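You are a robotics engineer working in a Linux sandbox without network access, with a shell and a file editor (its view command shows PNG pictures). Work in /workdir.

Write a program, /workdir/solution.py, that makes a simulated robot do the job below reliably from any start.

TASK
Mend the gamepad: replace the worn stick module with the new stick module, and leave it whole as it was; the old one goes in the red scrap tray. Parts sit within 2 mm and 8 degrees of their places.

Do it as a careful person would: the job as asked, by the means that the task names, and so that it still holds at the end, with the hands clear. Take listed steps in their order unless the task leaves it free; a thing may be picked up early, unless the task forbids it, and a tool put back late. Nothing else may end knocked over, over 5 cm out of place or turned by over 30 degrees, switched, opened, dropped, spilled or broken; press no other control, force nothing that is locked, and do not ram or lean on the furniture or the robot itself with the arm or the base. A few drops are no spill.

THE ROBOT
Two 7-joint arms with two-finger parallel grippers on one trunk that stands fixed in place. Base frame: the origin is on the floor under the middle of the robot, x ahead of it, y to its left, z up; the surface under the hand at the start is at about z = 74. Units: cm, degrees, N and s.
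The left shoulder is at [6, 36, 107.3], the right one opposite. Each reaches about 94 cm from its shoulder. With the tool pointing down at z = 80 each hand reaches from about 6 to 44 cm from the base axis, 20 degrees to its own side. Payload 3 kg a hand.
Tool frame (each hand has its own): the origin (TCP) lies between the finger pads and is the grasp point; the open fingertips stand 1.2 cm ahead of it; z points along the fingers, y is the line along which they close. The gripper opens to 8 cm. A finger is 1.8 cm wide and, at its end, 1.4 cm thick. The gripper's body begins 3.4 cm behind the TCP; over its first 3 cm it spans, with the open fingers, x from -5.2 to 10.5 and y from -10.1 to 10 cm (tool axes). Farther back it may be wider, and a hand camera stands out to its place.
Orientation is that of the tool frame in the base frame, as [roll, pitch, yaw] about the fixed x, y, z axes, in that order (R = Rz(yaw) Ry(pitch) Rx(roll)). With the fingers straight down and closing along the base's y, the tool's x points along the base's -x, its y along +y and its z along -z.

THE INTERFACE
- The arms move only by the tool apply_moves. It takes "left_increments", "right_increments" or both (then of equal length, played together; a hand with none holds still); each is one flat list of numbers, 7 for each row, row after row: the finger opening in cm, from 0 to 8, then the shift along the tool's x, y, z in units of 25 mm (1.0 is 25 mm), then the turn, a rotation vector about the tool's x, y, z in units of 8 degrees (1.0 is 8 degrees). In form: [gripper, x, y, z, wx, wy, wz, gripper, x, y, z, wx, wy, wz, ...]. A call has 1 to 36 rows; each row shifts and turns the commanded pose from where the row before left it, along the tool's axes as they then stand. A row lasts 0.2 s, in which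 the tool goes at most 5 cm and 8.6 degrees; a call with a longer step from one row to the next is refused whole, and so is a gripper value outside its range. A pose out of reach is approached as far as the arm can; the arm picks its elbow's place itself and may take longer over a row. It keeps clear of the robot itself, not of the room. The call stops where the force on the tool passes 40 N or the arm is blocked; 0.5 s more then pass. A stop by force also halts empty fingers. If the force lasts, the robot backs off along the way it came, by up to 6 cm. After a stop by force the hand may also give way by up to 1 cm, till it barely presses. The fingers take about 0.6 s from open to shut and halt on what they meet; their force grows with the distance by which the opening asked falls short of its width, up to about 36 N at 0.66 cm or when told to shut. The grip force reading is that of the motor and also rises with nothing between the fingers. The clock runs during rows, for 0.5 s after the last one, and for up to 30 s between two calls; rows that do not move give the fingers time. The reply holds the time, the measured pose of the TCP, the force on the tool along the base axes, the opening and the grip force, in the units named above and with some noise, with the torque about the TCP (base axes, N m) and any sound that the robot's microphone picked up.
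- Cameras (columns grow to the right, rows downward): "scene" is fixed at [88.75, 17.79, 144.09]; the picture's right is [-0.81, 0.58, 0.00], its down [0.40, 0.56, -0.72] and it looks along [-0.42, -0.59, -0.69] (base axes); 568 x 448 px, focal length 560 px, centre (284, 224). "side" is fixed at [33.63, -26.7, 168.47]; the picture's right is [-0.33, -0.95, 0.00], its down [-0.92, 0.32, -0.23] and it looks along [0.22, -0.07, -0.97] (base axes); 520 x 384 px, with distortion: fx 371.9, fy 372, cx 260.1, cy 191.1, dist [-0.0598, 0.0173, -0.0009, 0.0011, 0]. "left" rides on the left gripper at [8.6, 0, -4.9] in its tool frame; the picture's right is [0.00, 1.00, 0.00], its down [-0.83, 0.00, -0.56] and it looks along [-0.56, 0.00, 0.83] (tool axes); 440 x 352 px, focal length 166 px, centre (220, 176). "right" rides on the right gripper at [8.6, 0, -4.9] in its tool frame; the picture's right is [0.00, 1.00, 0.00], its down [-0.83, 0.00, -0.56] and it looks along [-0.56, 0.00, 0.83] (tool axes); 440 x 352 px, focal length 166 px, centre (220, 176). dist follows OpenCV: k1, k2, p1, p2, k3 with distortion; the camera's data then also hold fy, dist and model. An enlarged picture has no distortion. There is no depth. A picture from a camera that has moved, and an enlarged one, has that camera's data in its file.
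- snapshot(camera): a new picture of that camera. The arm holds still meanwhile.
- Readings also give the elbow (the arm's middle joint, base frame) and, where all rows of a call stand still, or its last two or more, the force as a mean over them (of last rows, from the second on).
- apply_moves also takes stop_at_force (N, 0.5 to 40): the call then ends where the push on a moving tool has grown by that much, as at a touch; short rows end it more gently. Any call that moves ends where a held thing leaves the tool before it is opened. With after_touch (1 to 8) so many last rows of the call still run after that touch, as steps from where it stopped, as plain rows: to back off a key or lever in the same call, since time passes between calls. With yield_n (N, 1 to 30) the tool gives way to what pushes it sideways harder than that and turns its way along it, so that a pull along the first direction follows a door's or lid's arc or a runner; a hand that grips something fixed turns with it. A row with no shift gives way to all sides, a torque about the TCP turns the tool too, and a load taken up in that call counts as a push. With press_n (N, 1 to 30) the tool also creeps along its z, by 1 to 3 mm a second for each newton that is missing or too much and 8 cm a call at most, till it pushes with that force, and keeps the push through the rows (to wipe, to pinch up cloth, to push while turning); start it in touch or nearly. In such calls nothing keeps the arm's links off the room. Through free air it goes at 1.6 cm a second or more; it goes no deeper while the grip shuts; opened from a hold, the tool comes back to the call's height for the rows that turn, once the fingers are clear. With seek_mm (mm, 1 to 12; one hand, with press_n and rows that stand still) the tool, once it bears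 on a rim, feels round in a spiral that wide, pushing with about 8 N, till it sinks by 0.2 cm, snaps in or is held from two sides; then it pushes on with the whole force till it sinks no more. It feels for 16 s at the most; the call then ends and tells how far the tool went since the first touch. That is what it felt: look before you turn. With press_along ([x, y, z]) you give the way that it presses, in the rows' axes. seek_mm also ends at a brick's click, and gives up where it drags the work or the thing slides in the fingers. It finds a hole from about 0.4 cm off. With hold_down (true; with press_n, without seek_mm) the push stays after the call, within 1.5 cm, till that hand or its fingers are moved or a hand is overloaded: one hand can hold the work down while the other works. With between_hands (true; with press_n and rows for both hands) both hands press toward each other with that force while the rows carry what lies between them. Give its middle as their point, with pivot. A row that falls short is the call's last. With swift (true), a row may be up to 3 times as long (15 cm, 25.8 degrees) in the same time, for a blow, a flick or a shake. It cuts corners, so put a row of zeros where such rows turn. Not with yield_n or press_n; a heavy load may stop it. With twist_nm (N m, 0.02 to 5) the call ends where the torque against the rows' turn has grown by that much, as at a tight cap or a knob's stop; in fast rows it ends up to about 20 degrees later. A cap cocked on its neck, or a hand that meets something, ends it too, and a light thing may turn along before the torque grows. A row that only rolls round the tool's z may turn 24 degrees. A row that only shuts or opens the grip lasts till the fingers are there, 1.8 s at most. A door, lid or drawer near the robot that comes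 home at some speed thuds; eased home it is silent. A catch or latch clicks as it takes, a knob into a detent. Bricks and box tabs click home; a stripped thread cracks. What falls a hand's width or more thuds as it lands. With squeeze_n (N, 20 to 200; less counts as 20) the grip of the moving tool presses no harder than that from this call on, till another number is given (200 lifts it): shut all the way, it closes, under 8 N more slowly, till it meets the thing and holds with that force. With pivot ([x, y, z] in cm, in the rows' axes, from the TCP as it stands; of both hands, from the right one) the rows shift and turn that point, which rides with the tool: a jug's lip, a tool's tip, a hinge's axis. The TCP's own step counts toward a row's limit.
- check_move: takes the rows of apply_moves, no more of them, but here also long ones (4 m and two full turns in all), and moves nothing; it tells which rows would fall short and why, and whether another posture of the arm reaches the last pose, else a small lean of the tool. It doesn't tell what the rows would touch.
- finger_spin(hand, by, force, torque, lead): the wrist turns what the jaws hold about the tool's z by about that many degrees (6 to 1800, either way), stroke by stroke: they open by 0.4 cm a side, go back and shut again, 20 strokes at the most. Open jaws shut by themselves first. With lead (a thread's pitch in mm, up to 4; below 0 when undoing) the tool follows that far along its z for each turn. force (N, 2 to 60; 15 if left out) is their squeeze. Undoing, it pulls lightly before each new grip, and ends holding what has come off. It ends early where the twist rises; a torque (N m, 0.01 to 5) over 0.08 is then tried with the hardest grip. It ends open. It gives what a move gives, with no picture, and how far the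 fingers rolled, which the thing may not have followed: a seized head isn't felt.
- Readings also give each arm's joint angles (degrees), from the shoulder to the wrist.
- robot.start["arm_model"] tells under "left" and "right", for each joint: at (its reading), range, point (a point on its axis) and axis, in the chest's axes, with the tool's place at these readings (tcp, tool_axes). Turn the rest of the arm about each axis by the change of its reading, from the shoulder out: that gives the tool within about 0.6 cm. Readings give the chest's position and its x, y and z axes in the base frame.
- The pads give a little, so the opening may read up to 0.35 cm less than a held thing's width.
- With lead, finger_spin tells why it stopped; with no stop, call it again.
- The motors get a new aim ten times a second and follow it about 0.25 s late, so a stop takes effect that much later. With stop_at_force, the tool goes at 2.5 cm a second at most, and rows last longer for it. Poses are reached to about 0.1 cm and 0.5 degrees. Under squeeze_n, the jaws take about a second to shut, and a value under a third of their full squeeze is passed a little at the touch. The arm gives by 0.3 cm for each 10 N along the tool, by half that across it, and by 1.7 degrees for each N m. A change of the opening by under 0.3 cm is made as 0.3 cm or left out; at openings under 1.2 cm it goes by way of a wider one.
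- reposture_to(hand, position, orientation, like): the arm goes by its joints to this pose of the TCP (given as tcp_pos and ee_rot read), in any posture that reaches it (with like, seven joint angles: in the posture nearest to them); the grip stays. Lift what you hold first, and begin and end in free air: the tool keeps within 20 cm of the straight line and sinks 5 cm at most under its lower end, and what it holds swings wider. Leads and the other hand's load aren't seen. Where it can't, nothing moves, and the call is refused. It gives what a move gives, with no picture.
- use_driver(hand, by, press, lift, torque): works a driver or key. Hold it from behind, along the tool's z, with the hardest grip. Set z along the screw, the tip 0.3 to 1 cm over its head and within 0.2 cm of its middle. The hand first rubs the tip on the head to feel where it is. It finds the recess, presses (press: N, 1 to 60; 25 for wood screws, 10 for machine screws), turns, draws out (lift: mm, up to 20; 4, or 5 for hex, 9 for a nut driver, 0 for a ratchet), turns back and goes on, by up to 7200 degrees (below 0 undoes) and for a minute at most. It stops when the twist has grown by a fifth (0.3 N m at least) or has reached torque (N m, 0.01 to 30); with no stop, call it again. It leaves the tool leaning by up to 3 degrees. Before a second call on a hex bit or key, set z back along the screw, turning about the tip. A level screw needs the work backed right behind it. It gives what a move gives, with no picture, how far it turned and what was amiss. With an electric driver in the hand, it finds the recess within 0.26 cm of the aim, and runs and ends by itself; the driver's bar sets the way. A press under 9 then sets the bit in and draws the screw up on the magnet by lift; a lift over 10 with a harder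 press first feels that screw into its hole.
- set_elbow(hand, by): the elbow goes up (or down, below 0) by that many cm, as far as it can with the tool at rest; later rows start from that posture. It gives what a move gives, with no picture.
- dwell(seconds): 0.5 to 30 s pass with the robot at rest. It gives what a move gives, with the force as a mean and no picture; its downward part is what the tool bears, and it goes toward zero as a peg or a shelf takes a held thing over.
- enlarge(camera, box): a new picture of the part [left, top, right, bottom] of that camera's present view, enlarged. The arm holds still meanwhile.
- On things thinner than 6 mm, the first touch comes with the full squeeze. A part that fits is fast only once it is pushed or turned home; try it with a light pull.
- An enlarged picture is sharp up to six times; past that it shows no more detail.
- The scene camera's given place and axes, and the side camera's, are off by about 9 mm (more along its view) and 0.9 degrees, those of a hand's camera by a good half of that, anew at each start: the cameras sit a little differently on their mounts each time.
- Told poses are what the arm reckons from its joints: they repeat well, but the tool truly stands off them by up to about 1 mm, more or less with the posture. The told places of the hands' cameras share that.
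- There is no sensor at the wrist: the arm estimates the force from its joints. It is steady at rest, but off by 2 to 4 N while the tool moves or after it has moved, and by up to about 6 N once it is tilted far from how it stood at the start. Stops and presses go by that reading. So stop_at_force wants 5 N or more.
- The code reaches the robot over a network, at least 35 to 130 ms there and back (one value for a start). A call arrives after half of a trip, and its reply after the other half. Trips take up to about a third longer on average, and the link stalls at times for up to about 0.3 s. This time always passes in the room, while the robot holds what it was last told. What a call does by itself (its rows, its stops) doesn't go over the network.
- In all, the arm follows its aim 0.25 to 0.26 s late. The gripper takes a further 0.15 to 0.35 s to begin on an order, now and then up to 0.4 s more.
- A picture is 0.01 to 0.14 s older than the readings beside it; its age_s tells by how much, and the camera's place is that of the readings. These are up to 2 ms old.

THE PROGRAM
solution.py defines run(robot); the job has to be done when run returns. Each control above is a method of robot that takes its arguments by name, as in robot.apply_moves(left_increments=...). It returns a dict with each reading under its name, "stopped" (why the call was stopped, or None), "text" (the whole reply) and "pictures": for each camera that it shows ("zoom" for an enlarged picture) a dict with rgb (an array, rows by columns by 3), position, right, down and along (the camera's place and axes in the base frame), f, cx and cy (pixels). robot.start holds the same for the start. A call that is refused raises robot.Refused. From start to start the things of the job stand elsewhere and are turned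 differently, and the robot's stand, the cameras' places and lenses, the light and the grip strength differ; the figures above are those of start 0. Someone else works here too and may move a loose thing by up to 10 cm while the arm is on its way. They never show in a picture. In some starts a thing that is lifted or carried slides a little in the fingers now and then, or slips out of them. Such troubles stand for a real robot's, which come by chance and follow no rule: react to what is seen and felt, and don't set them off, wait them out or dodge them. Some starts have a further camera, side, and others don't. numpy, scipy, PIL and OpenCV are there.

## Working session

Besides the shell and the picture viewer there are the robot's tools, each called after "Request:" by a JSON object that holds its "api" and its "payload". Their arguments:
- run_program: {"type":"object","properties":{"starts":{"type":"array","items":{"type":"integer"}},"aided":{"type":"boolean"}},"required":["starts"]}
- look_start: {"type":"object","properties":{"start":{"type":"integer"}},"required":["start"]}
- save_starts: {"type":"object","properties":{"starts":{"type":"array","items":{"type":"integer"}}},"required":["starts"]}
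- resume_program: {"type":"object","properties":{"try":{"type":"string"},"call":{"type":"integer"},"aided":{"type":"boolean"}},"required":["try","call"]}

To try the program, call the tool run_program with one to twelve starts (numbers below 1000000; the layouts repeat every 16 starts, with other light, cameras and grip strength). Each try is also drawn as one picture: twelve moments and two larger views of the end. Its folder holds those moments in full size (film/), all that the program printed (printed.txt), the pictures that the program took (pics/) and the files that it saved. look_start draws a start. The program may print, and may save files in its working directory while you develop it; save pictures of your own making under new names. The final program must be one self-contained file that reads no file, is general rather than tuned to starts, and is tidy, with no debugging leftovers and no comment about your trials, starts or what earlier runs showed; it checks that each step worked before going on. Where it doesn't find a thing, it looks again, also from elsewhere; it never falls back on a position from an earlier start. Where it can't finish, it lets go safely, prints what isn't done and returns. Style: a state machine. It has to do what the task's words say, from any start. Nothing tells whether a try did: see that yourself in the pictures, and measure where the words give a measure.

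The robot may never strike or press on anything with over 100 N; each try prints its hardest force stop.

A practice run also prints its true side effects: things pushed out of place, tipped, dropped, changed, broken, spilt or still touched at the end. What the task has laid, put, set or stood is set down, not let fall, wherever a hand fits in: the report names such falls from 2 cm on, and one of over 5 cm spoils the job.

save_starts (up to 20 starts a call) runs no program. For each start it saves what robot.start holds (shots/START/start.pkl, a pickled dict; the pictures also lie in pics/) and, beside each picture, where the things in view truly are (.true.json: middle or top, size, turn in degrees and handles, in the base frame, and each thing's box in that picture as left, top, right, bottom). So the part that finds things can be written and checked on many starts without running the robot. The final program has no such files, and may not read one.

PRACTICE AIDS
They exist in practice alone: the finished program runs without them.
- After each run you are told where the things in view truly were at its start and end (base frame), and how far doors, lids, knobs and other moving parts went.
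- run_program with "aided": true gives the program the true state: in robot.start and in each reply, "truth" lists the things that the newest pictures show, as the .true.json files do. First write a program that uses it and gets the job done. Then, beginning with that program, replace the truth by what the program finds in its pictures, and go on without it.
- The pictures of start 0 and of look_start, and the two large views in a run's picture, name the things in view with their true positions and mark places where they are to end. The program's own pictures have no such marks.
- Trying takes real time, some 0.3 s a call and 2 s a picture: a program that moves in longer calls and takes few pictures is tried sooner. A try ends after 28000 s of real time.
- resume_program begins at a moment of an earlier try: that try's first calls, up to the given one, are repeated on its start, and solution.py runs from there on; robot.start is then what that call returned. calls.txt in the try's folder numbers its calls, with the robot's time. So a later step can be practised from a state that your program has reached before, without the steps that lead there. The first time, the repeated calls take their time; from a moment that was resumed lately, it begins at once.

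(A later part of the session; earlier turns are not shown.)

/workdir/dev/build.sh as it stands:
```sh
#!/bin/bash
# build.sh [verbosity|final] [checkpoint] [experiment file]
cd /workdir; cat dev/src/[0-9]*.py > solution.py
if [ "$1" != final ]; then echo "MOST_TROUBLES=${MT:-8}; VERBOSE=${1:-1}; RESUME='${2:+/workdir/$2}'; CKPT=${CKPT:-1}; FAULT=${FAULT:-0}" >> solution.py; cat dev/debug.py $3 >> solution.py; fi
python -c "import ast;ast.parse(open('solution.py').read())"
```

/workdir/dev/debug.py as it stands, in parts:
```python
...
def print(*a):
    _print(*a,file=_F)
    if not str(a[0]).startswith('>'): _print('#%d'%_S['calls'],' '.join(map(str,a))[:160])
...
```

```bash
cd /workdir; grep -n -i "stop\|force" runs/128_start319/calls.txt | head; python - <<'EOF'
from PIL import Image, ImageDraw
import numpy as np, glob
z=sorted(glob.glob('runs/128_start319/pics/*_zoom.png'),key=lambda p:int(p.split('/')[-1].split('_')[0]))
n=[int(p.split('/')[-1].split('_')[0]) for p in z]
print(n)
EOF
cat > dev/sheet.py <<'EOF'
"""sheet.py RUN first last [cols] : contact sheet of a try's pictures"""
import sys,glob,numpy as np
from PIL import Image, ImageDraw
run,a,b=sys.argv[1],int(sys.argv[2]),int(sys.argv[3]); cols=int(sys.argv[4]) if len(sys.argv)>4 else 5
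num=lambda p:int(p.split('/')[-1].split('_')[0])
z=[p for p in sorted(glob.glob(f'runs/{run}/pics/*.png'),key=num) if a<=num(p)<=b]
W=1320//cols; H=W*4//5
o=Image.new('RGB',(cols*W,-(-len(z)//cols)*H))
for k,p in enumerate(z):
    i=np.asarray(Image.open(p).convert('RGB').resize((W,H),Image.LANCZOS)).astype(float)
    i=Image.fromarray((255*(i/255)**0.7).astype('u1')); ImageDraw.Draw(i).text((3,3),p.split('/')[-1][:-4],fill=(255,0,0))
    o.paste(i,((k%cols)*W,(k//cols)*H))
o.save('dev/sheet.png'); print(len(z))
EOF
```

```text
[51, 57, 66, 75, 79, 85, 111, 132, 153, 169, 178, 198, 212, 221, 241, 267, 275, 296, 322, 331, 353, 374, 405, 420, 437, 454, 455, 460, 468, 489, 498, 501, 515, 534, 548, 549, 562, 580, 592, 593, 602, 622, 637, 641, 646, 655, 666, 674, 697, 698, 712, 723, 734, 764, 778, 779, 783, 790, 797, 819, 828, 829, 838, 844, 851, 870, 883, 884, 888, 896, 921, 934, 935, 939, 948, 972, 984, 985, 994, 1001, 1008, 1028, 1041, 1042, 1051, 1058, 1065, 1089, 1103, 1104, 1112, 1118, 1125, 1142, 1156, 1157, 1162, 1171, 1194, 1205, 1206, 1215, 1222, 1229, 1246, 1259, 1260, 1264, 1271, 1295, 1309, 1310, 1314, 1322, 1346, 1361, 1362, 1370, 1376, 1383, 1407, 1422, 1423, 1427, 1436, 1459, 1468, 1469, 1478, 1484, 1492, 1509, 1522, 1523, 1528, 1534, 1541, 1566, 1580, 1581, 1590, 1596, 1603, 1622, 1635, 1636, 1645, 1651, 1658, 1682, 1696, 1697, 1701, 1710, 1734, 1748, 1749, 1756, 1762, 1770, 1794, 1809, 1810, 1818, 1824, 1831, 1855, 1869, 1870, 1874, 1883, 1907, 1915, 1916, 1920, 1929, 1953, 1967, 1968, 1972, 1980, 2005, 2017, 2018, 2022, 2031, 2054, 2066, 2067, 2076]
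```

```bash
cd /workdir; sed -n 60,316p dev/src/1_models.py
```

```text
def apply(matrix, points):
    return np.asarray(points) @ matrix[:3, :3].T + matrix[:3, 3]


def yaw_of(matrix):
    return float(np.degrees(np.arctan2(-matrix[0, 1], matrix[1, 1])))


def tilt_of(matrix):
    return float(np.degrees(np.arccos(np.clip(matrix[2, 2], -1.0, 1.0))))


def wrapped(angle, middle=0.0):
    return (angle - middle + 180.0) % 360.0 - 180.0 + middle


def ramp(value, low, high):
    return np.clip((value - low) / (high - low), 0.0, 1.0)


inverse = np.linalg.inv


# ----------------------------------------------------------------------------------------- shapes

class Solid:
    """An upright prism with rounded corners. Only a sharp one is exact enough to be fitted."""

    def __init__(self, colour, half, radius, low, high, at=(0, 0, 0), bevel=0.0, sharp=True):
        self.colour, self.half, self.radius = colour, np.array(half, float), radius
        self.low, self.high, self.sharp = low, high, sharp
        self.frame = pose(at[0], at[1], 0.0, at[2])
        self.owner = None
        angles = (np.arange(32) + 0.5) * np.pi / 16
        spokes = np.c_[np.cos(angles), np.sin(angles)]
        rings = [np.c_[np.sign(spokes) * (self.half - radius) + spokes * max(radius - inset, 0.0),
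                       np.full(32, z)]
                 for z, inset in ((low, 0.0), (high - bevel, 0.0), (high, bevel))]
        self.points = apply(self.frame, np.vstack(rings))

    def placed(self, matrix, owner=None, sunk=-np.inf):
        """A copy at a pose, less what is hidden in a socket of that depth."""
        other = copy.copy(self)
        other.points = apply(matrix, np.maximum(self.points, [-np.inf, -np.inf, sunk]))
        other.frame, other.owner = matrix @ self.frame, owner
        return other

    def hides(self, other, eye):
        """Whether it stands out above the other's foot, as seen from the eye."""
        up = np.array([0.0, 0.0, 1.0])
        if self.owner is other.owner:
            up = other.frame[:3, 2] * np.sign(apply(inverse(other.frame), eye)[2] - other.low)
        return (self.points @ up).max() > (other.points @ up).min() + 0.1

    def distance(self, points):
        local = apply(inverse(self.frame), points)
        beyond = np.maximum(np.abs(local[:, :2]) - self.half + self.radius, 0.0)
        sideways = np.hypot(*beyond.T) - self.radius
        upward = np.maximum(local[:, 2] - self.high, self.low - local[:, 2])
        outside = np.hypot(np.maximum(sideways, 0.0), np.maximum(upward, 0.0))
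        return outside + np.minimum(np.maximum(sideways, upward), 0.0)


def cylinder(colour, radius, low, high, at=(0, 0), **options):
    return Solid(colour, (radius, radius), radius, low, high, (*at, 0), **options)


def block(xs, ys, zs):
    """A piece of a hand, given by its extent along each axis."""
    half = np.ptp(xs) / 2, np.ptp(ys) / 2
    return Solid("hand", half, 0.0, *zs, (np.mean(xs), np.mean(ys), 0), sharp=False)


STICKS = ((1.9, -0.9), (-1.9, -0.9))
POST = (-4.8, 0.6)
BUTTONS = ((5.75, 0.6), (4.8, 1.55), (3.85, 0.6), (4.8, -0.35))

SHELL = [Solid("dark", (7.45, 3.26), 1.29, 0.1, 2.2, bevel=0.18),
         Solid("green", (3.41, 0.71), 0.01, 2.2, 2.21, (0, 1.5, 0)),
         cylinder("grey", 0.3, 2.2, 3.8, POST, sharp=False),
         *[Solid("dark", (1.75, 3.0), 1.3, 0.0, 2.3, (5.75 * side, -5.2, 14 * side), sharp=False)
           for side in (1, -1)],
         *[Solid("grey", (1.7, 0.45), 0.1, 0.8, 2.0, (4.55 * side, 3.6, 0), sharp=False)
           for side in (1, -1)]]
PLATE = [Solid("light", (6.8, 2.7), 1.0, 0.0, 1.0, bevel=0.07),
         *[cylinder("button", 0.43, 1.0, 1.245, at, bevel=0.05) for at in BUTTONS]]
DISC = [cylinder("grey", 1.2, 0.0, 0.88, bevel=0.05)]
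CAP = [cylinder("teal", 1.04, 0.0, 0.08), cylinder("teal", 0.5, 0.0, 1.0),
       cylinder("teal", 0.94, 0.9, 1.7, bevel=0.1)]
HOLDER = [Solid("pink", (2.5, 2.5), 0.31, 0.0, 1.0, bevel=0.05)]
TRAY = [Solid("red", (4.15, 3.65), 0.85, 0.0, 2.0, bevel=0.05)]
TRAY_MOUTH = Solid("red", (3.6, 3.1), 0.4, 2.0, 2.0)


def module(colour):
    return [Solid(colour, (1.01, 1.01), 0.08, 0.0, 1.4, bevel=0.06),
            Solid("in " + colour, (0.75, 0.75), 0.01, 1.4, 1.41),
            cylinder("stick", 0.55, 1.4, 1.8, bevel=0.2, sharp=False),
            cylinder("stick", 0.3, 1.4, 2.8, sharp=False)]


def hand_solids(width):
    solids = [block((-2.3, 2.3), (-10.2, 10.2), (3.45, 11.0)),
              block((2.3, 5.2), (-1.7, 1.7), (4.5, 8.4)),
              block((-11.2, -2.3), (-1.5, 1.5), (4.5, 8.2)),
              block((-4.5, 4.5), (-4.5, 4.5), (11.0, 28.0)),
              block((-3.0, 3.0), (-9.3, 9.3), (12.0, 16.0))]
    return solids + finger_solids(width)


def finger_solids(width):
    return [block((-depth, depth), (side * width / 2, side * (width / 2 + thickness)), zs)
            for side in (1, -1)
            for depth, thickness, zs in ((0.95, 1.45, (-1.2, 1.0)), (1.1, 2.7, (1.0, 3.45)))]


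def underside(solids):
    """Points on the solids' lower faces and upper corners, for checks of clearance."""
    clouds = []
    for solid in solids:
        xs, ys = (np.linspace(-half, half, int(half * 1.6) + 2) for half in solid.half)
        face = np.array(list(itertools.product(xs, ys, [solid.low])))
        corners = np.array(list(itertools.product(xs[[0, -1]], ys[[0, -1]], [solid.high])))
        clouds.append(apply(solid.frame, np.vstack([face, corners])))
    return np.vstack(clouds)


class Grasp:
    """A hand's pose on a thing, and the width that the fingers close on."""

    def __init__(self, at, width, play=1.7):
        self.at, self.width = at, width
        self.opening = min(width + play, 8.0)

    def tipped(self, lean):
        """The same grasp, swung about the place where the fingers touch."""
        return Grasp(self.at @ pose(z=-0.8, lean=lean) @ pose(z=0.8), self.width, 0.9)


class Thing:
    """A loose thing. It lies by itself, or sits at a seat of its host, or is held by a hand.

    Its symmetry is the least turn after which it looks the same, or 0 if it is round.
    """

    def __init__(self, name, shape, symmetry, grasps=()):
        self.name, self.shape, self.symmetry, self.grasps = name, shape, symmetry, grasps
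        self.host, self.seat, self.sunk = None, None, 0.0
        self.riders = []

    @property
    def pose(self):
        return self.seat if self.host is None else self.host.pose @ self.seat

    @property
    def extent(self):
        return max(np.hypot(*solid.points[:, :2].T).max() for solid in self.shape)

    @property
    def middle(self):
        """The middle of its body, in its own frame."""
        return pose(z=self.shape[-1 if self.shape is CAP else 0].high / 2)

    @property
    def carrier(self):
        """The thing that it sits on, or else itself."""
        return self.host if isinstance(self.host, Thing) else self

    def put(self, seat, host=None, sunk=0.0):
        if self.host is not None:
            self.host.riders.remove(self)
        self.host, self.seat, self.sunk = host, seat, sunk
        if host is not None:
            host.riders.append(self)

    @contextlib.contextmanager
    def supposed(self, place):
        """Lets it lie at the place, if one is given, for as long as a plan is tried out."""
        before = self.seat, self.host, self.sunk
        if place is not None:
            self.put(place)
        try:
            yield
        finally:
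            self.put(*before)

    def solids(self, matrix=None):
        """Its solids and those of its riders, where it is or at the given pose."""
        matrix = self.pose if matrix is None else matrix
        solids = [solid.placed(matrix, self, self.sunk) for solid in self.shape]
        for rider in self.riders:
            solids += rider.solids(matrix @ rider.seat)
        return solids


class Part(Thing):
    """A thing that snaps onto the pad. Its first grasp is the one that it is fitted with.

    It sits at `home` on the pad and begins to engage `entry` above that. A tight part is pulled
    while the left hand holds the pad. The hands then only have room for each other with the grasp
    `pull` and with the left finger at `hold` on the pad's handle.
    """

    def __init__(self, name, shape, symmetry, grasps, home, entry, pull, hold, tight=True):
        super().__init__(name, shape, symmetry, grasps)
        self.home, self.entry = home, entry
        self.pull, self.hold, self.tight = pull, pose(*hold[:2], 3.6, hold[2]), tight
        self.fast = False

    @property
    def off_grasp(self):
        return self.pull if self.tight else self.grasps[0]

    def snap_onto(self, pad):
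        self.put(self.home, pad, pad.shape[0].high - self.home[2, 3])
        self.fast = True


def make_grasp(height, width, turn=0, lean=0, along=0.0):
    return Grasp(pose(along, 0, height + 0.012 * lean, 180 + turn, lean), width)


def grasps_around(height, width, turns, leans=(0, 20), along=0.0):
    return [make_grasp(height, width, turn, lean, along) for lean in leans for turn in turns]


ANY_TURN = (0, 30, -30, 60, -60, 90, -90, 120, -120, 150, -150, 180)


def make_pad():
    handles = [Grasp(pose(6.05 * side, -5.6, 1.8, turn + 14 * side), 3.4)
               for turn in (90, -90) for side in (-1, 1)]
    return Thing("gamepad", SHELL, 360, grasps_around(2.2, 6.45, (0, 180), (0,)) + handles)


def make_cap(name, stick):
    return Part(name, CAP, 0, grasps_around(1.8, 1.78, ANY_TURN), pose(*stick, 3.2), 1.0,
                make_grasp(1.8, 1.78, 12, 20), (-6.1, -6.1, 3.0), tight=False)


def make_disc():
    return Part("direction disc", DISC, 0, grasps_around(1.38, 2.3, ANY_TURN), pose(*POST, 3.2),
                0.6, make_grasp(1.33, 2.3, 42, 21), (-6.1, -6.1, 33.0))


def make_plate():
    grasps = [grasp for along in (0.5, -3.0, 3.0, -5.0, 5.0)
              for grasp in grasps_around(1.4, 5.35, (0, 180), along=along)]
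    return Part("faceplate", PLATE, 360, grasps, pose(z=2.2), 2.0,
                make_grasp(1.35, 5.35, 0, 20, 0.8), (-5.1, -5.1, 0.0))


def make_module(name, stick):
    grasps = grasps_around(2.15, 1.9, (0, 90, -90, 180)) + grasps_around(3.2, 0.55, ANY_TURN, (0,))
    return Part(name, module("green"), 90, grasps, pose(*stick, 1.4), 0.8,
                make_grasp(3.1, 0.55, 40, 20), (-5.5, -5.5, 29.0))
```

```bash
cd /workdir; python dev/sheet.py 128_start319 615 860 6
```

```text
27
```

View /workdir/dev/sheet.png

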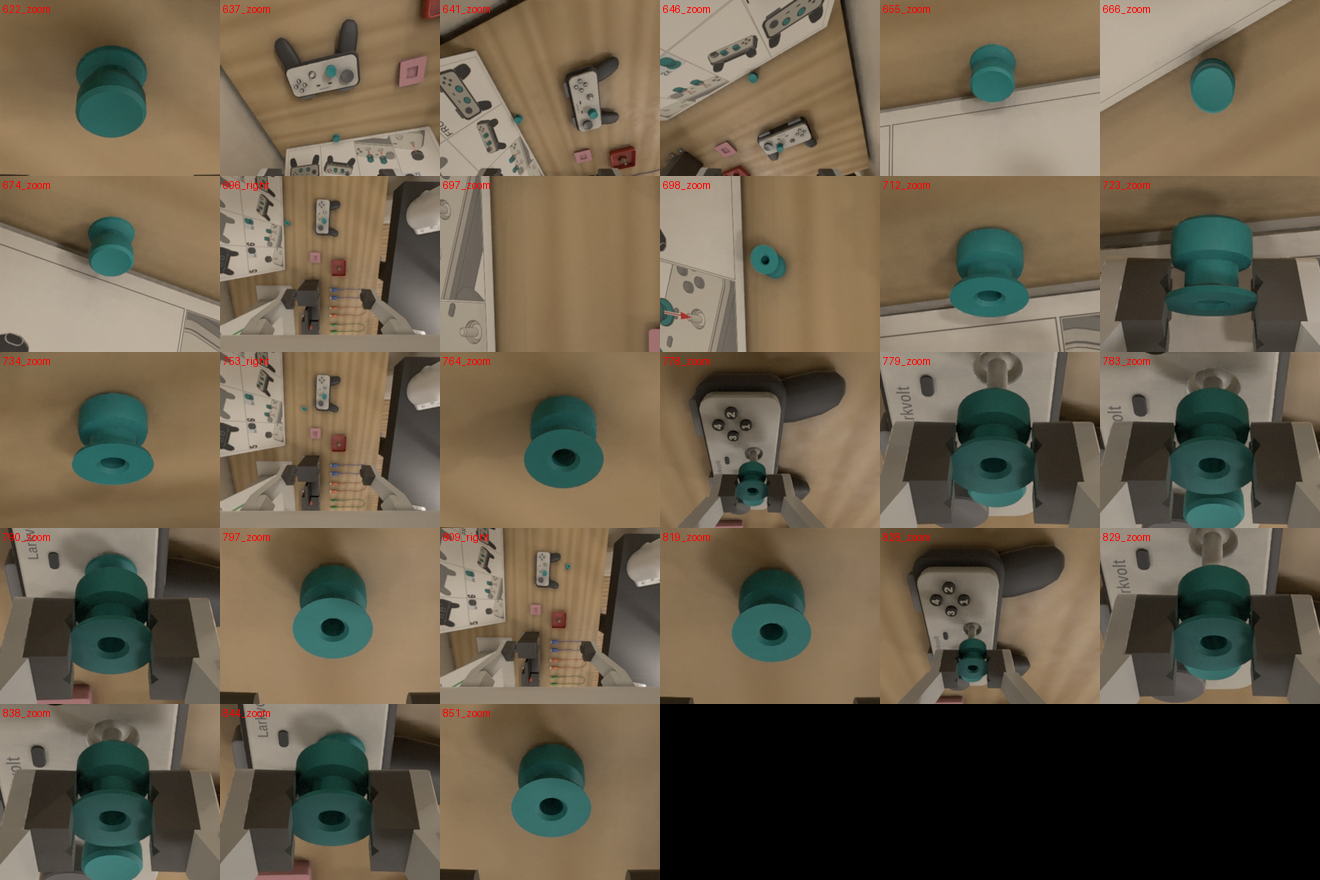

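```bash
cd /workdir; cat dev/src/2_vision.py; sed -n 655,700p runs/128_start319/calls.txt | tr '\n' ';'
```

```text
# ----------------------------------------------------------------------------------------- vision

# The right hand's camera in that hand's frame; its columns are right, down and along.
CAMERA = np.array([[0.0, 0.827, 0.5622, -8.6],
                   [1.0, 0.0, 0.0, 0.0],
                   [0.0, 0.5622, -0.827, 4.76],
                   [0.0, 0.0, 0.0, 1.0]])

# Weights on log R, G, B whose sum falls at the outline of a solid of that colour.
CUES = {"teal": (-1, 1, 0), "light": (0, 0, 1), "dark": (0, -1, 0), "grey": (-1, 0, 0.5),
        "green": (-0.5, 1, -0.5), "brown": (1, -0.5, -0.5), "red": (1, -1, 0), "pink": (0, -1, 1),
        "button": (0, -1, 0), "in green": (0.5, -1, 0.5), "in brown": (-1, 0.5, 0.5)}

# Colours that a picture does not tell apart from the given one.
LOOKALIKES = {"grey": ("dark", "button", "stick"), "light": ("stick",), "brown": ("red",)}

# Prior spreads of a fit: shift along x, y, z and turn about them.
ON_TABLE = (2.0, 2.0, 0.0, 0.0, 0.0, 10.0)
ANYHOW = (1.0, 1.0, 1.0, 15.0, 15.0, 15.0)
MOUNT_SPREAD = (0.5, 0.5, 1.0, 0.6, 0.6, 0.6)
EDGE_NOISE = 0.08


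def log_colours(rgb):
    """Redness, blueness and brightness on a log scale."""
    red, green, blue = np.moveaxis(np.log(rgb + 6.0), -1, 0)
    return np.stack([red - green, blue - green, green], -1)


def colour_masks(relative):
    """How well each pixel fits each colour, from log colours relative to the table's wood."""
    red, blue, bright = np.moveaxis(relative, -1, 0)
    neutral = (ramp(blue - red, 0.17, 0.33) * ramp(blue - red, 1.0, 0.8)
               * ramp(red, -0.7, -0.5) * ramp(red, 0.1, -0.02))
    return {"wood": (ramp(blue - red, 0.32, 0.18) * ramp(np.abs(red), 0.26, 0.16)
                     * ramp(blue, 0.28, 0.18) * ramp(bright, -0.85, -0.6)),
            "dark": neutral * ramp(bright, -0.3, -0.55),
            "button": neutral * ramp(bright, -0.2, -0.45),
            "grey": neutral * ramp(bright, -0.05, -0.25),
            "light": neutral * ramp(bright, -0.5, -0.25),
            "teal": ramp(red, -0.4, -0.65) * ramp(blue, 0.0, 0.15),
            "green": ramp(red, -0.2, -0.45) * ramp(blue, 0.25, 0.1),
            "brown": ramp(red, 0.06, 0.16) * ramp(red, 0.7, 0.55) * ramp(blue, 0.12, 0.0),
            "red": ramp(red, 0.3, 0.45) * ramp(blue, -0.05, 0.1),
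            "pink": ramp(red, -0.08, 0.03) * ramp(red, 0.42, 0.3) * ramp(blue, 0.15, 0.28)}


def hull_of(pixels):
    return cv2.convexHull(pixels.astype(np.float32), returnPoints=False)[:, 0]


def outward(edges):
    return np.c_[edges[:, 1], -edges[:, 0]] / (np.linalg.norm(edges, axis=1)[:, None] + 1e-9)


def within(corners, pixels, margin):
    normals = outward(np.roll(corners, -1, 0) - corners)
    return (pixels @ normals.T - (corners * normals).sum(1) < margin).all(1)


class View:
    """A picture, the pose of the hand that took it and the solids that stood in its way."""

    def __init__(self, eye, picture, hand_pose, blockers):
        self.eye, self.hand_pose, self.blockers = eye, hand_pose, blockers
        self.rgb = cv2.GaussianBlur(picture["rgb"].astype(np.float32), (0, 0), 0.8)
        self.size = np.array(self.rgb.shape[1::-1])
        self.focal = picture["f"]
        self.centre = np.array([picture["cx"], picture["cy"]]) - 0.5

    def in_camera(self, points, mount=None):
        mount = self.eye.mount if mount is None else mount
        return apply(inverse(self.hand_pose @ CAMERA @ twist(mount)), points)

    def project(self, points, mount=None):
        local = self.in_camera(points, mount)
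        return self.centre + self.focal * local[..., :2] / np.maximum(local[..., 2:], 0.5)

    def silhouette(self, solids, margin, colours=None):
        """Where the solids show, or just those of them that have one of the colours."""
        mask = np.zeros(self.rgb.shape[:2], np.uint8)
        for solid in sorted(solids, key=lambda solid: solid.points[:, 2].max()):
            pixels = self.project(solid.points)
            cv2.fillConvexPoly(mask, np.round(pixels[hull_of(pixels)]).astype(np.int32),
                               int(colours is None or solid.colour in colours))
        return cv2.dilate(mask, np.ones((2 * margin + 1,) * 2, np.uint8)).astype(np.float32)

    def votes(self):
        """For each colour, 1 where the picture has it, -1 where not and 0 where it is blocked."""
        clear = 1.0 - self.silhouette(self.blockers, 4)
        masks = colour_masks(log_colours(self.rgb) - self.eye.wood)
        return {colour: (2.0 * mask - 1.0) * clear for colour, mask in masks.items()}

    def sample(self, image, points):
        return ndimage.map_coordinates(image, self.project(points).T[::-1], order=1)

    def from_above(self, image, xs, ys, z):
        """An image of this view, laid out on a level plane; rows follow x and columns y."""
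        points = np.stack([*np.meshgrid(xs, ys, indexing="ij"), np.full((len(xs), len(ys)), z)], -1)
        pixels = self.project(points).astype(np.float32)
        return cv2.remap(image.astype(np.float32), pixels[..., 0], pixels[..., 1], cv2.INTER_LINEAR)

    def outline(self, solids, others=()):
        """Points on the solids' visible outlines, with their normals, cues and owners."""
        everything = [*solids, *others, *self.blockers]
        pixels = [self.project(solid.points) for solid in everything]
        hulls = [hull_of(projected) for projected in pixels]
        eye, found = (self.hand_pose @ CAMERA)[:3, 3], []
        for solid, projected, hull in zip(solids, pixels, hulls):
            if not solid.sharp:
                continue
            following = np.roll(hull, -1)
            edges = projected[following] - projected[hull]
            lengths = np.linalg.norm(edges, axis=1)
            ends = np.cumsum(lengths)
            along = np.arange(0.0, ends[-1], max(4.0, ends[-1] / 150))
            side = np.searchsorted(ends, along, "right")
            rest = ((ends[side] - along) / lengths[side])[:, None]
            points = solid.points[hull[side]] * rest + solid.points[following[side]] * (1 - rest)
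            spots = self.project(points)
            keep = ((spots > 6) & (spots < self.size - 7)).all(1)
            for other, its_pixels, its_hull in zip(everything, pixels, hulls):
                alike = other.colour == solid.colour
                if other is not solid and (alike or other.hides(solid, eye)):
                    keep &= ~within(its_pixels[its_hull], spots, 0 if alike else 3)
            found.append((points[keep], outward(edges)[side][keep],
                          np.tile(CUES[solid.colour], (keep.sum(), 1)),
                          np.full(keep.sum(), solid.owner)))
        return [np.concatenate(column) for column in zip(*found)]

    def edges(self, spots, normals, cues, reach):
        """How far along each normal the matching edge lies, and how clearly it shows."""
        step = max(0.5, reach / 12)
        flank = int(np.ceil(2.5 / step))
        count = int(reach / step) + 1 + flank
        offsets = np.arange(-count, count + 1) * step
        probes = (spots[:, None] + normals[:, None] * offsets[:, None]).astype(np.float32)
        colours = cv2.remap(self.rgb, probes[..., 0], probes[..., 1], cv2.INTER_LINEAR,
                            borderMode=cv2.BORDER_REPLICATE)
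        level = (np.log(colours + 6.0) * cues[:, None]).sum(2)
        fall = ramp(level[:, :-2 * flank] - level[:, 2 * flank:], 0.0, 0.3)
        slope = np.linalg.norm(np.gradient(colours, axis=1), axis=2)[:, flank:-flank]
        offsets = offsets[flank:-flank]
        best = np.argmax(slope * fall * np.exp(-0.5 * (offsets / reach) ** 2), 1)
        rows, peak = np.arange(len(best)), np.clip(best, 1, len(offsets) - 2)
        before, at, after = (slope[rows, peak + k] for k in (-1, 0, 1))
        part = np.clip(0.5 * (before - after) / np.minimum(before - 2 * at + after, -1e-3), -1, 1)
        return offsets[peak] + part * step, fall[rows, best] * (best == peak)


class Eye:
    """Finds and measures things; learns the wood's colour and how the camera sits on its mount."""

    def __init__(self):
        self.mount = np.zeros(6)
        self.wood = None

    def learn_wood(self, views, table):
        xs, ys = np.arange(44.0, 66.0), np.arange(-50.0, -5.0)
        patches = [view.from_above(view.rgb, xs, ys, table) for view in views]
        self.wood = np.median(log_colours(np.array(patches)).reshape(-1, 3), 0)

    def search(self, thing, views, xs, ys, base, ground="wood"):
        """Matches the thing's colours, as seen from above, over a grid: scores and best yaws."""
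        cell = xs[1] - xs[0]
        solids = sorted(thing.solids(pose()), key=lambda solid: solid.points[:, 2].max())
        votes = [view.votes() for view in views]
        heights = {solid.colour: solid.points[:, 2].max() for solid in solids}
        colours = [colour for colour in heights if colour in votes[0]]
        maps = {}
        for colour in (*colours, ground):
            plans = [view.from_above(vote[colour], xs, ys, base + heights.get(colour, 0.0))
                     for view, vote in zip(views, votes)]
            maps[colour] = np.sum(plans, 0) / np.maximum(np.count_nonzero(plans, 0), 1)
        radius = int((thing.extent + 2.0) / cell)
        yaws = np.arange(0.0, max(thing.symmetry, 1), 6.0)
        scores = []
        for yaw in yaws:
            paint = np.zeros((2 * radius + 1,) * 2, np.uint8)
            for solid in solids:
                if solid.colour in colours:
                    top = apply(pose(yaw=yaw), solid.points[-32:])[:, 1::-1] / cell + radius
                    cv2.fillConvexPoly(paint, np.round(top * 8).astype(np.int32),
                                       colours.index(solid.colour) + 1, shift=3)
            gap = ndimage.distance_transform_edt(paint == 0) * cell
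            layers = {colour: paint == k + 1 for k, colour in enumerate(colours)}
            layers[ground] = (gap > 0.6) & (gap < 1.8)
            weights = {colour: np.sqrt(layer.sum()) for colour, layer in layers.items()}
            # Bare ground alone must not make a match.
            weights[ground] = min(weights[ground], sum(weights[colour] for colour in colours))
            total = sum(cv2.filter2D(maps[colour], -1, layer * weights[colour] / layer.sum(),
                                     borderType=cv2.BORDER_CONSTANT)
                        for colour, layer in layers.items() if layer.any())
            scores.append(total / sum(weights.values()))
        return np.max(scores, 0), yaws[np.argmax(scores, 0)]

    def blobs(self, thing, views, centre, radius, known):
        """Points where each view has the thing's colour, or a known solid to hide or mimic it."""
        colour, cell = thing.shape[0].colour, max(0.2, radius / 70)
        span = np.arange(-radius, radius, cell)
        axes = centre[0] + span, centre[1] + span, centre[2] + np.arange(0.2, 5.5, cell)
        agreed = 0.0
        for view in views:
            explained = view.silhouette(known, 2, (colour, *LOOKALIKES.get(colour, ())))
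            votes = view.votes()[colour] * (1.0 - explained)
            votes = np.maximum(votes, view.silhouette(known, 0) - 1.0)
            agreed += np.stack([view.from_above(votes, *axes[:2], z) for z in axes[2]], -1)
        patches, _ = ndimage.label(agreed > max(len(views) - 1.6, 1.2))
        volumes = np.bincount(patches.ravel()) * cell ** 3
        labels = [label for label in np.argsort(-volumes)
                  if label and volumes[label] > 0.23 * thing.extent ** 2]
        corner = np.array([axis[0] for axis in axes])
        return [corner + cell * np.array(middle)
                for middle in ndimage.center_of_mass(patches > 0, patches, labels)]

    def locate(self, thing, views, points, table):
        """The best fit, in any attitude, with the thing's middle near one of the points."""
        middle, wide = thing.middle, 0.5 + 0.15 * thing.extent

        def attempt(centre, spread=ANYHOW, reach=wide):
            with thing.supposed(centre @ inverse(middle)):
                found, support = self.fit(thing, views, spread, centre, reach)
            return support["all"] * (apart(found @ middle, centre) < thing.extent), found @ middle

        turns = np.arange(0.0, max(thing.symmetry, 1), 30.0)
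        attitudes = [pose(yaw=yaw_of(thing.pose) + turn) for turn in turns]
        tries = [attempt(pose(*points[0][:2], table) @ attitude @ middle, ON_TABLE)
                 for attitude in attitudes]
        if thing.extent < 3.0:
            attitudes += [pose(lean=180.0), *(pose(yaw=yaw, lean=lean) for lean in (40.0, 90.0)
                                              for yaw in range(0, 360, 45))]
        tries += [attempt(pose(*point) @ attitude) for point in points for attitude in attitudes]
        for size, reach in ((25.0, wide), (25.0, wide), (10.0, 0.4)):
            for nudge in np.vstack([np.eye(3), -np.eye(3)]) * size:
                tries.sort(key=lambda tried: -tried[0])
                tries += [attempt(centre @ twist([0, 0, 0, *nudge]), reach=reach)
                          for _, centre in tries[:2]]
        share, centre = max(tries, key=lambda tried: tried[0])
        if thing.shape is DISC and self.is_reversed(centre, views):
            centre = centre @ pose(lean=180.0)
        return centre @ inverse(middle), share

    @staticmethod
    def is_reversed(centre, views):
        """The disc has the same outline either way up, but only its underside has a dark hole."""
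        evidence = 0.0
        for view in views:
            sight = apply(inverse(centre) @ view.hand_pose @ CAMERA, np.zeros(3))
            facing = sight[2] / np.linalg.norm(sight)
            ring = cylinder("grey", 1.0, *[np.sign(facing) * DISC[0].high / 2] * 2).points[:32]
            rings = [apply(centre, ring * [radius, radius, 1.0]) for radius in (0.12, 0.7)]
            hole, face = (np.median(view.sample(view.rgb[..., 1], points)) for points in rings)
            evidence += facing ** 3 * (1.0 if hole < 0.55 * face else -1.0)
        return evidence > 0.0

    def fit(self, thing, views, spread=ON_TABLE, axes=None, reach=0.7, others=(), calibrate=False):
        """The thing's pose that fits the edges best, and the share of each part's outline seen."""
        start = thing.pose
        axes = start if axes is None else axes
        spreads = np.r_[spread, np.array(MOUNT_SPREAD) * calibrate]
        spreads[5] *= thing.symmetry > 0
        free = np.flatnonzero(spreads)
        state = np.r_[np.zeros(6), self.mount]

        def placement(values):
            return axes @ twist(values[:6]) @ inverse(axes) @ start

        for reach in np.geomspace(reach, 0.09, 7):
            here = placement(state)
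            sightings = []
            for view in views:
                points, normals, cues, owners = view.outline(thing.solids(here), others)
                if len(points):
                    scale = view.focal / view.in_camera(points)[:, 2]
                    spots = view.project(points)
                    shift, clear = view.edges(spots, normals, cues, max(2.5, reach * scale.mean()))
                    sightings.append((view, apply(inverse(here), points), normals / scale[:, None],
                                      spots + normals * shift[:, None], clear, owners))
            if not sightings:
                return start, {"all": 0.0}

            def misses(values):
                there = placement(values)
                return np.concatenate([
                    ((view.project(apply(there, local), values[6:]) - aims) * ways).sum(1)
                    for view, local, ways, aims, _, _ in sightings])

            clear, owners = (np.concatenate([seen[k] for seen in sightings]) for k in (4, 5))
            miss = misses(state)
            slopes = np.array([(misses(state + 0.01 * np.eye(12)[k]) - miss) / 0.01 for k in free])
            prior, step = spreads[free] ** -2.0, np.zeros(len(free))
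            for _ in range(8):
                outlying = (miss + step @ slopes) / max(0.02, reach / 4)
                weighted = slopes * clear ** 2 / (1 + outlying ** 2) / EDGE_NOISE ** 2
                step = -np.linalg.solve(weighted @ slopes.T + np.diag(prior),
                                        weighted @ miss + prior * state[free])
            state[free] += step
            self.mount = state[6:].copy()
        agrees = (clear > 0.4) & (np.abs(misses(state)) < 0.07)
        support = {owner: agrees[owners == owner].mean() for owner in set(owners)
                   if (owners == owner).sum() > 12}
        return placement(state), {**support, "all": agrees.sum() / max(len(agrees), 40)}
655 907.6 s dwell;656 907.6 s enlarge;657 908.5 s apply_moves;658 909.5 s apply_moves;659 910.5 s apply_moves;660 911.5 s apply_moves;661 912.4 s apply_moves;662 913.4 s apply_moves;663 915.6 s apply_moves;664 918.0 s apply_moves;665 919.6 s apply_moves;666 920.7 s dwell;667 920.8 s enlarge;668 922.1 s apply_moves;669 923.6 s apply_moves;670 924.5 s reposture_to;671 925.2 s apply_moves;672 926.3 s reposture_to;673 927.1 s apply_moves;674 930.0 s apply_moves;675 932.4 s apply_moves;676 933.7 s apply_moves;677 934.8 s dwell;678 934.9 s enlarge;679 937.8 s apply_moves;680 939.7 s apply_moves;681 940.7 s reposture_to;682 941.9 s apply_moves;683 942.9 s reposture_to;684 944.1 s apply_moves;685 945.3 s apply_moves;686 946.4 s apply_moves;687 947.6 s apply_moves;688 948.9 s reposture_to;689 950.1 s apply_moves;690 951.1 s reposture_to;691 952.3 s apply_moves;692 953.5 s reposture_to;693 954.7 s apply_moves;694 955.9 s reposture_to;695 957.0 s dwell;696 957.1 s snapshot;697 960.7 s apply_moves;698 961.9 s apply_moves;699 963.0 s reposture_to;700 964.2 s apply_moves;
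```

```bash
cd /workdir; python dev/sheet.py 128_start323 400 640 6
```

```text
33
```

View /workdir/dev/sheet.png

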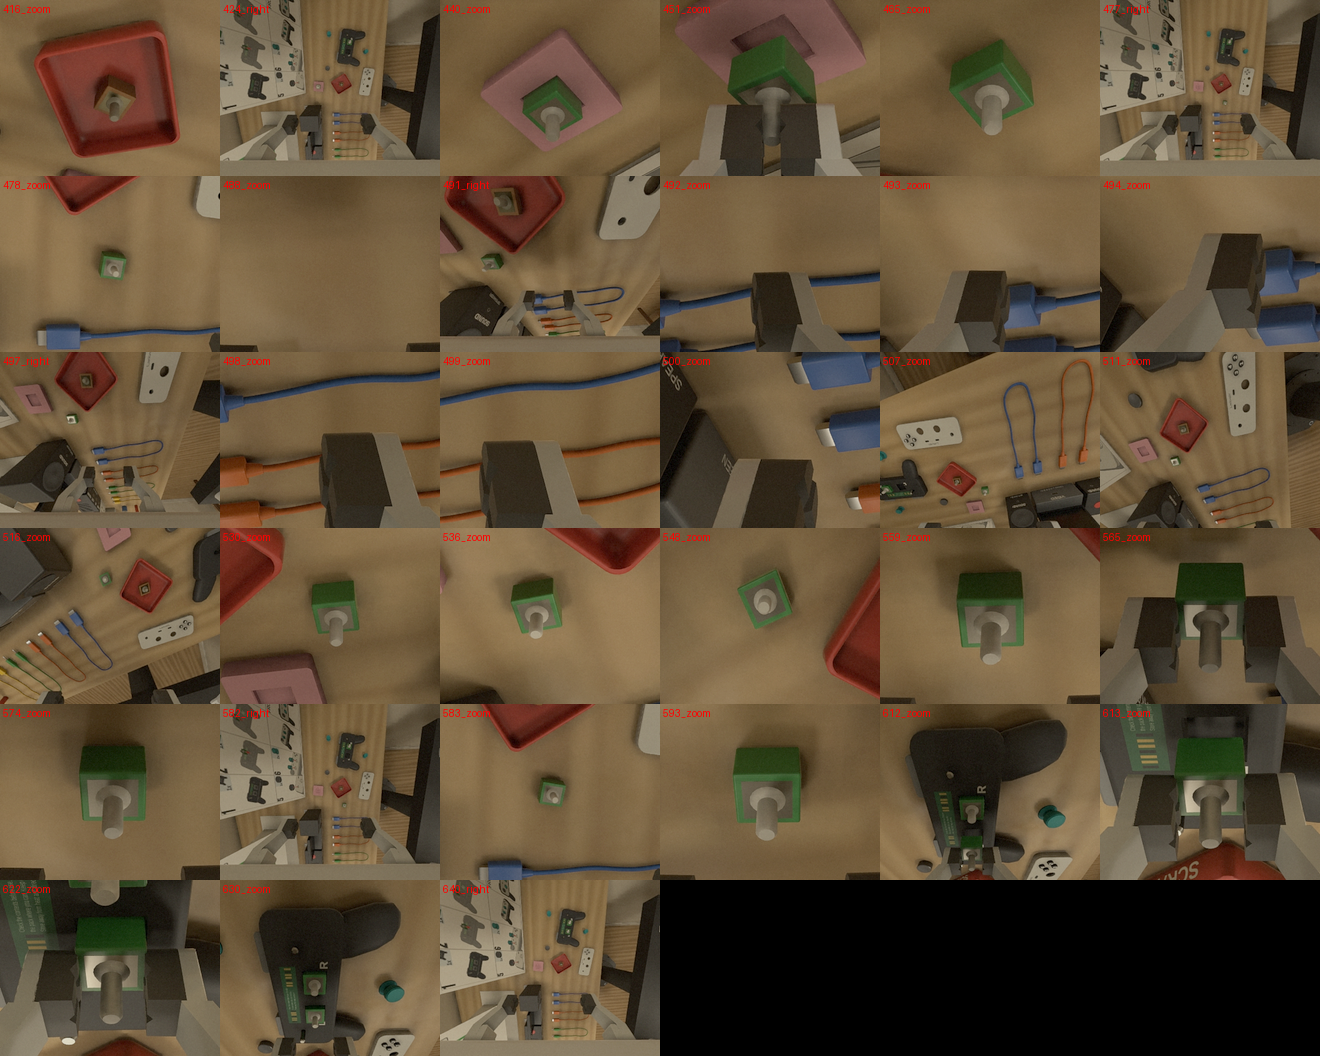

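```bash
cd /workdir; dev/build.sh 1; sed -i 's/^MOST_TROUBLES=8/MOST_TROUBLES=3/' solution.py; python - <<'EOF'
import glob,re
calls=[l.split() for l in open('runs/128_start319/calls.txt')]
pc=[int(c[0]) for c in calls if c[3] in('enlarge','snapshot')]
num=lambda p:int(p.split('/')[-1].split('_')[0])
z=[num(p) for p in sorted(glob.glob('runs/128_start319/pics/*.png'),key=num) if num(p)>0]
print([(a,b) for a,b in zip(z,pc) if 600<a<800])
EOF
sed -n 590,660p runs/128_start319/calls.txt | tr '\n' ';'; sed -n 14,30p dev/debug.py
```

```text
[(602, 550), (613, 561), (622, 570), (637, 584), (641, 588), (646, 593), (655, 602), (666, 612), (674, 620), (696, 641), (697, 642), (698, 643), (712, 656), (723, 667), (734, 678), (753, 696), (764, 707), (778, 721), (779, 722), (783, 726), (790, 732), (797, 739)]
590 795.8 s apply_moves;591 796.8 s reposture_to;592 797.9 s dwell;593 798.0 s enlarge;594 800.2 s apply_moves;595 802.0 s apply_moves;596 803.1 s reposture_to;597 804.9 s apply_moves;598 806.7 s apply_moves;599 807.7 s reposture_to;600 808.9 s apply_moves;601 810.0 s dwell;602 810.0 s enlarge;603 811.1 s apply_moves;604 812.9 s apply_moves;605 814.8 s apply_moves;606 815.8 s reposture_to;607 817.8 s apply_moves;608 818.8 s reposture_to;609 820.6 s apply_moves;610 821.5 s reposture_to;611 822.6 s dwell;612 822.7 s enlarge;613 824.5 s apply_moves;614 826.3 s apply_moves;615 827.3 s reposture_to;616 829.1 s apply_moves;617 830.3 s reposture_to;618 831.3 s apply_moves;619 832.4 s dwell;620 832.5 s enlarge;621 857.2 s apply_moves;622 858.2 s apply_moves;623 859.2 s apply_moves;624 860.2 s apply_moves;625 861.0 s apply_moves;626 865.8 s apply_moves;627 872.0 s apply_moves;628 873.3 s apply_moves;629 875.9 s apply_moves;630 877.1 s apply_moves;631 878.3 s reposture_to;632 879.5 s apply_moves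;633 880.7 s apply_moves;634 881.9 s apply_moves;635 883.1 s apply_moves;636 884.3 s apply_moves;637 885.5 s apply_moves;638 886.8 s apply_moves;639 888.0 s apply_moves;640 889.1 s dwell;641 889.2 s snapshot;642 890.3 s enlarge;643 890.5 s enlarge;644 893.2 s apply_moves;645 894.4 s apply_moves;646 896.4 s apply_moves;647 897.6 s apply_moves;648 898.8 s apply_moves;649 900.0 s apply_moves;650 901.1 s apply_moves;651 902.4 s apply_moves;652 904.3 s apply_moves;653 905.3 s reposture_to;654 906.5 s apply_moves;655 907.6 s dwell;656 907.6 s enlarge;657 908.5 s apply_moves;658 909.5 s apply_moves;659 910.5 s apply_moves;660 911.5 s apply_moves;def _true(thing,T):
    if not _S['truth']: return ''
    n,o=_TN[thing.name]; mid={'faceplate':.62,'direction disc':.44}.get(thing.name,1.4 if 'module' in thing.name else .85)
    p=apply(T,[*o,mid]); c=[t for t in _S['truth'] if t['name'].startswith(n) and t.get('centre')]
    if not c: return 'T-'
    t=min(c,key=lambda t:np.linalg.norm(np.array(t['centre'])-p)); e=np.array(t['centre'])-p
    return 'T%s y%s t%s'%(e.round(1),t.get('yaw'),t.get('tilt'))
_call=Link.call
def _call2(self,control,**k):
    j=_S['job']
    if FAULT and j and control=='apply_moves' and 'right_increments' in k and j.right.load and j.right.load is not j.pad and j.right.opening==0 and 'press_n' not in k and 'stop_at_force' not in k and _S.get('faults',0)<2 and j.lost is None:
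        rng=_S.setdefault('rng',np.random.default_rng(int(abs(j.pad_origin[0,3])*1000)%9973+int(FAULT*1000)))
        rows=np.array(k['right_increments']).reshape(-1,7)
        if np.abs(rows[:,1:]).sum()>0.3 and rng.random()<FAULT:
            i=rng.integers(0,len(rows)); rows=np.vstack([rows,np.zeros((4,7))])[:i+4][:36]; i=min(i,32); rows[i:,0]=min(8,j.right.width+1.2)
            _S['faults']=_S.get('faults',0)+1; print('FAULT',j.right.load.name,_p(j.right.load.pose),'pad',_p(j.pad.pose))
            self.robot.apply_moves(right_increments=rows.ravel().tolist()); _S['calls']+=1
```

Request:
{"api": "run_program", "payload": {"starts": [319], "aided": true}}

```text
start 319: the program ran to its end; ended at 1052 s after 792 calls; force stops 0; side effects: none; picture: runs/129_start319/film.png
truly, at the start (base frame, cm): gamepad shell middle [51.7, -30.6, 75.9], turned -117.0 degrees; stick module middle [57.0, -14.7, 76.0], turned -91.0 degrees; faceplate middle [53.4, -31.5, 76.8], turned -117.0 degrees; thumb cap middle [53.5, -29.4, 78.1], turned -117.0 degrees; thumb cap middle [51.7, -32.7, 78.1], turned -117.0 degrees; direction disc middle [56.2, -27.5, 77.7], turned -117.0 degrees; red scrap tray top [45.0, -9.5, 74.4], turned 90.0 degrees; blue plug middle [47.4, 2.6, 74.6], turned -90.0 degrees; blue plug middle [47.4, 7.4, 74.6], turned -90.0 degrees; red scrap tray middle [45.0, -9.5, 75.0], turned -90.0 degrees; orange plug middle [47.4, 13.6, 74.5], turned -90.0 degrees; blue lead middle [36.2, 5.0, 74.3]; pink parts holder middle [57.0, -14.7, 74.5], turned -91.0 degrees; orange plug middle [47.4, 18.4, 74.5], turned -90.0 degrees; orange lead middle [36.2, 16.0, 74.3]; green plug middle [47.7, 24.6, 74.6], turned -90.0 degrees
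truly, at the end (base frame, cm): gamepad shell middle [51.8, -30.4, 75.9], turned -119.0 degrees; stick module middle [53.7, -29.3, 76.8], turned -118.0 degrees; faceplate middle [53.6, -31.4, 76.8], turned -119.0 degrees; thumb cap middle [53.7, -29.3, 78.1], turned -118.0 degrees; thumb cap middle [51.9, -32.6, 78.1], turned -119.0 degrees; direction disc middle [56.4, -27.5, 77.7], turned -140.0 degrees; worn stick module middle [45.2, -9.5, 75.8], turned -93.0 degrees; red scrap tray top [45.0, -9.5, 74.4], turned 90.0 degrees; pink parts holder middle [57.0, -14.7, 74.5], turned -91.0 degrees; gamepad leaflet middle [81.3, -29.8, 87.3], turned -93.0 degrees; green lead middle [36.2, 27.0, 74.3]; red scrap tray middle [45.0, -9.5, 75.0], turned -90.0 degrees; lens brush middle [37.0, 49.0, 78.4], turned -90.0 degrees; orange lead middle [36.2, 16.0, 74.3]; green plug middle [47.7, 29.4, 74.6], turned -90.0 degrees; green plug middle [47.7, 24.6, 74.6], turned -90.0 degrees
#450 fit: the faceplate has slipped
#450 LOST faceplate (39.84 -31.38 79.04 y-91.8 t0.2) pad (53.63 -32.88 74.09 y-92.8 t0.0)
#513 take_up: the faceplate has slipped
#513 LOST faceplate (40.03 -31.42 75.28 y-91.9 t0.1) pad (53.67 -32.92 74.09 y-92.8 t0.0)
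end; elbow gap 17; cpu 45
```

```bash
cd /workdir; cat > solution.py <<'EOF'
def run(robot):
    print(robot.start["text"])
    for cam in ("right", "scene"):
        r = robot.snapshot(camera=cam)
        for t in r.get("truth", []):
            if "cap" in t["name"]:
                print(cam, t)
    robot.enlarge(camera="right", box=[145, 120, 295, 240])
EOF
```

```text
(no output)
```

Request:
{"api": "resume_program", "payload": {"try": "runs/128_start319", "call": 626, "aided": true}}

```text
start 319: the program ran to its end; ended at 866 s after 3 calls; force stops 0; side effects: gp thumb right is still touched; picture: runs/130_start319/film.png
truly, at the start (base frame, cm): gamepad shell middle [51.7, -30.6, 75.9], turned -117.0 degrees; stick module middle [57.0, -14.7, 76.0], turned -91.0 degrees; faceplate middle [53.4, -31.5, 76.8], turned -117.0 degrees; thumb cap middle [53.5, -29.4, 78.1], turned -117.0 degrees; thumb cap middle [51.7, -32.7, 78.1], turned -117.0 degrees; direction disc middle [56.2, -27.5, 77.7], turned -117.0 degrees; red scrap tray top [45.0, -9.5, 74.4], turned 90.0 degrees; blue plug middle [47.4, 2.6, 74.6], turned -90.0 degrees; blue plug middle [47.4, 7.4, 74.6], turned -90.0 degrees; red scrap tray middle [45.0, -9.5, 75.0], turned -90.0 degrees; orange plug middle [47.4, 13.6, 74.5], turned -90.0 degrees; blue lead middle [36.2, 5.0, 74.3]; pink parts holder middle [57.0, -14.7, 74.5], turned -91.0 degrees; orange plug middle [47.4, 18.4, 74.5], turned -90.0 degrees; orange lead middle [36.2, 16.0, 74.3]; green plug middle [47.7, 24.6, 74.6], turned -90.0 degrees
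truly, at the end (base frame, cm): gamepad shell middle [50.9, -32.9, 75.9], turned -93.0 degrees; stick module middle [52.1, -31.0, 76.8], turned -93.0 degrees; faceplate middle [52.9, -33.0, 76.8], turned -93.0 degrees; thumb cap middle [52.1, -31.0, 78.1], turned -93.0 degrees; thumb cap middle [70.1, -34.2, 74.9], turned -151.0 degrees; direction disc middle [53.7, -28.2, 77.7], turned -93.0 degrees; worn stick module middle [45.0, -9.3, 75.8], turned -123.0 degrees; red scrap tray top [45.0, -9.5, 74.4], turned 90.0 degrees; gamepad leaflet middle [81.3, -29.8, 87.3], turned -93.0 degrees; pink parts holder middle [56.9, -14.7, 74.5], turned -91.0 degrees; green lead middle [36.2, 27.0, 74.3]; red scrap tray middle [45.0, -9.5, 75.0], turned -90.0 degrees; orange lead middle [36.2, 16.0, 74.3]; green plug middle [47.7, 29.4, 74.6], turned -90.0 degrees; green plug middle [47.7, 24.6, 74.6], turned -90.0 degrees; orange plug middle [47.4, 18.4, 74.5], turned -90.0 degrees
clock: 865.8
left_tcp_pos: [30.08, 29.93, 108.34]
left_ee_rot: [179.6, 0.0, 119.6]
left_force: [3.3, 0.1, -1.6]
left_ft_torque: [-0.13, 0.46, 0.04]
left_width: 7.99
left_finger_force: 0.0
left_joint angles: [14.3, -60.2, 0.0, 164.0, -0.2, 75.9, -46.1]
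left_elbow: [-16.61, 41.7, 130.2]
right_tcp_pos: [69.8, -34.1, 77.27]
right_ee_rot: [179.7, 19.9, -180.0]
right_force: [0.2, 0.5, 2.6]
right_ft_torque: [0.0, -0.08, -0.13]
right_width: 0.35
right_finger_force: 0.1
right_joint angles: [7.7, 40.0, -3.6, 117.8, 17.9, 2.5, -12.4]
right_elbow: [32.5, -32.9, 126.22]
right joints allow a turn about the tool's z of: [170.0, -260.0]
chest position: [-0.01, -0.01, 107.3]
chest axes: [[1.0, 0.0, 0.0], [0.0, 1.0, 0.0], [0.0, 0.0, 1.0]]
stopped in row 21 (right hand): the force on the tool changed by as much as was asked; the commanded pose now lies on the row's line, as far along as the tool got
right {'name': 'thumb cap', 'centre': [52.1, -31.0, 78.1], 'size': [2.1, 2.1, 1.7], 'yaw': -93.0, 'tilt': 0, 'foot_top_z': [77.2, 78.9]}
right {'name': 'thumb cap', 'centre': [70.1, -34.2, 74.9], 'size': [2.1, 2.1, 1.7], 'yaw': -151.0, 'tilt': 0, 'foot_top_z': [74.0, 75.7]}
scene {'name': 'thumb cap', 'centre': [52.1, -31.0, 78.1], 'size': [2.1, 2.1, 1.7], 'yaw': -93.0, 'tilt': 0, 'foot_top_z': [77.2, 78.9]}
scene {'name': 'thumb cap', 'centre': [70.1, -34.2, 74.9], 'size': [2.1, 2.1, 1.7], 'yaw': -151.0, 'tilt': 0, 'foot_top_z': [74.0, 75.7]}
```

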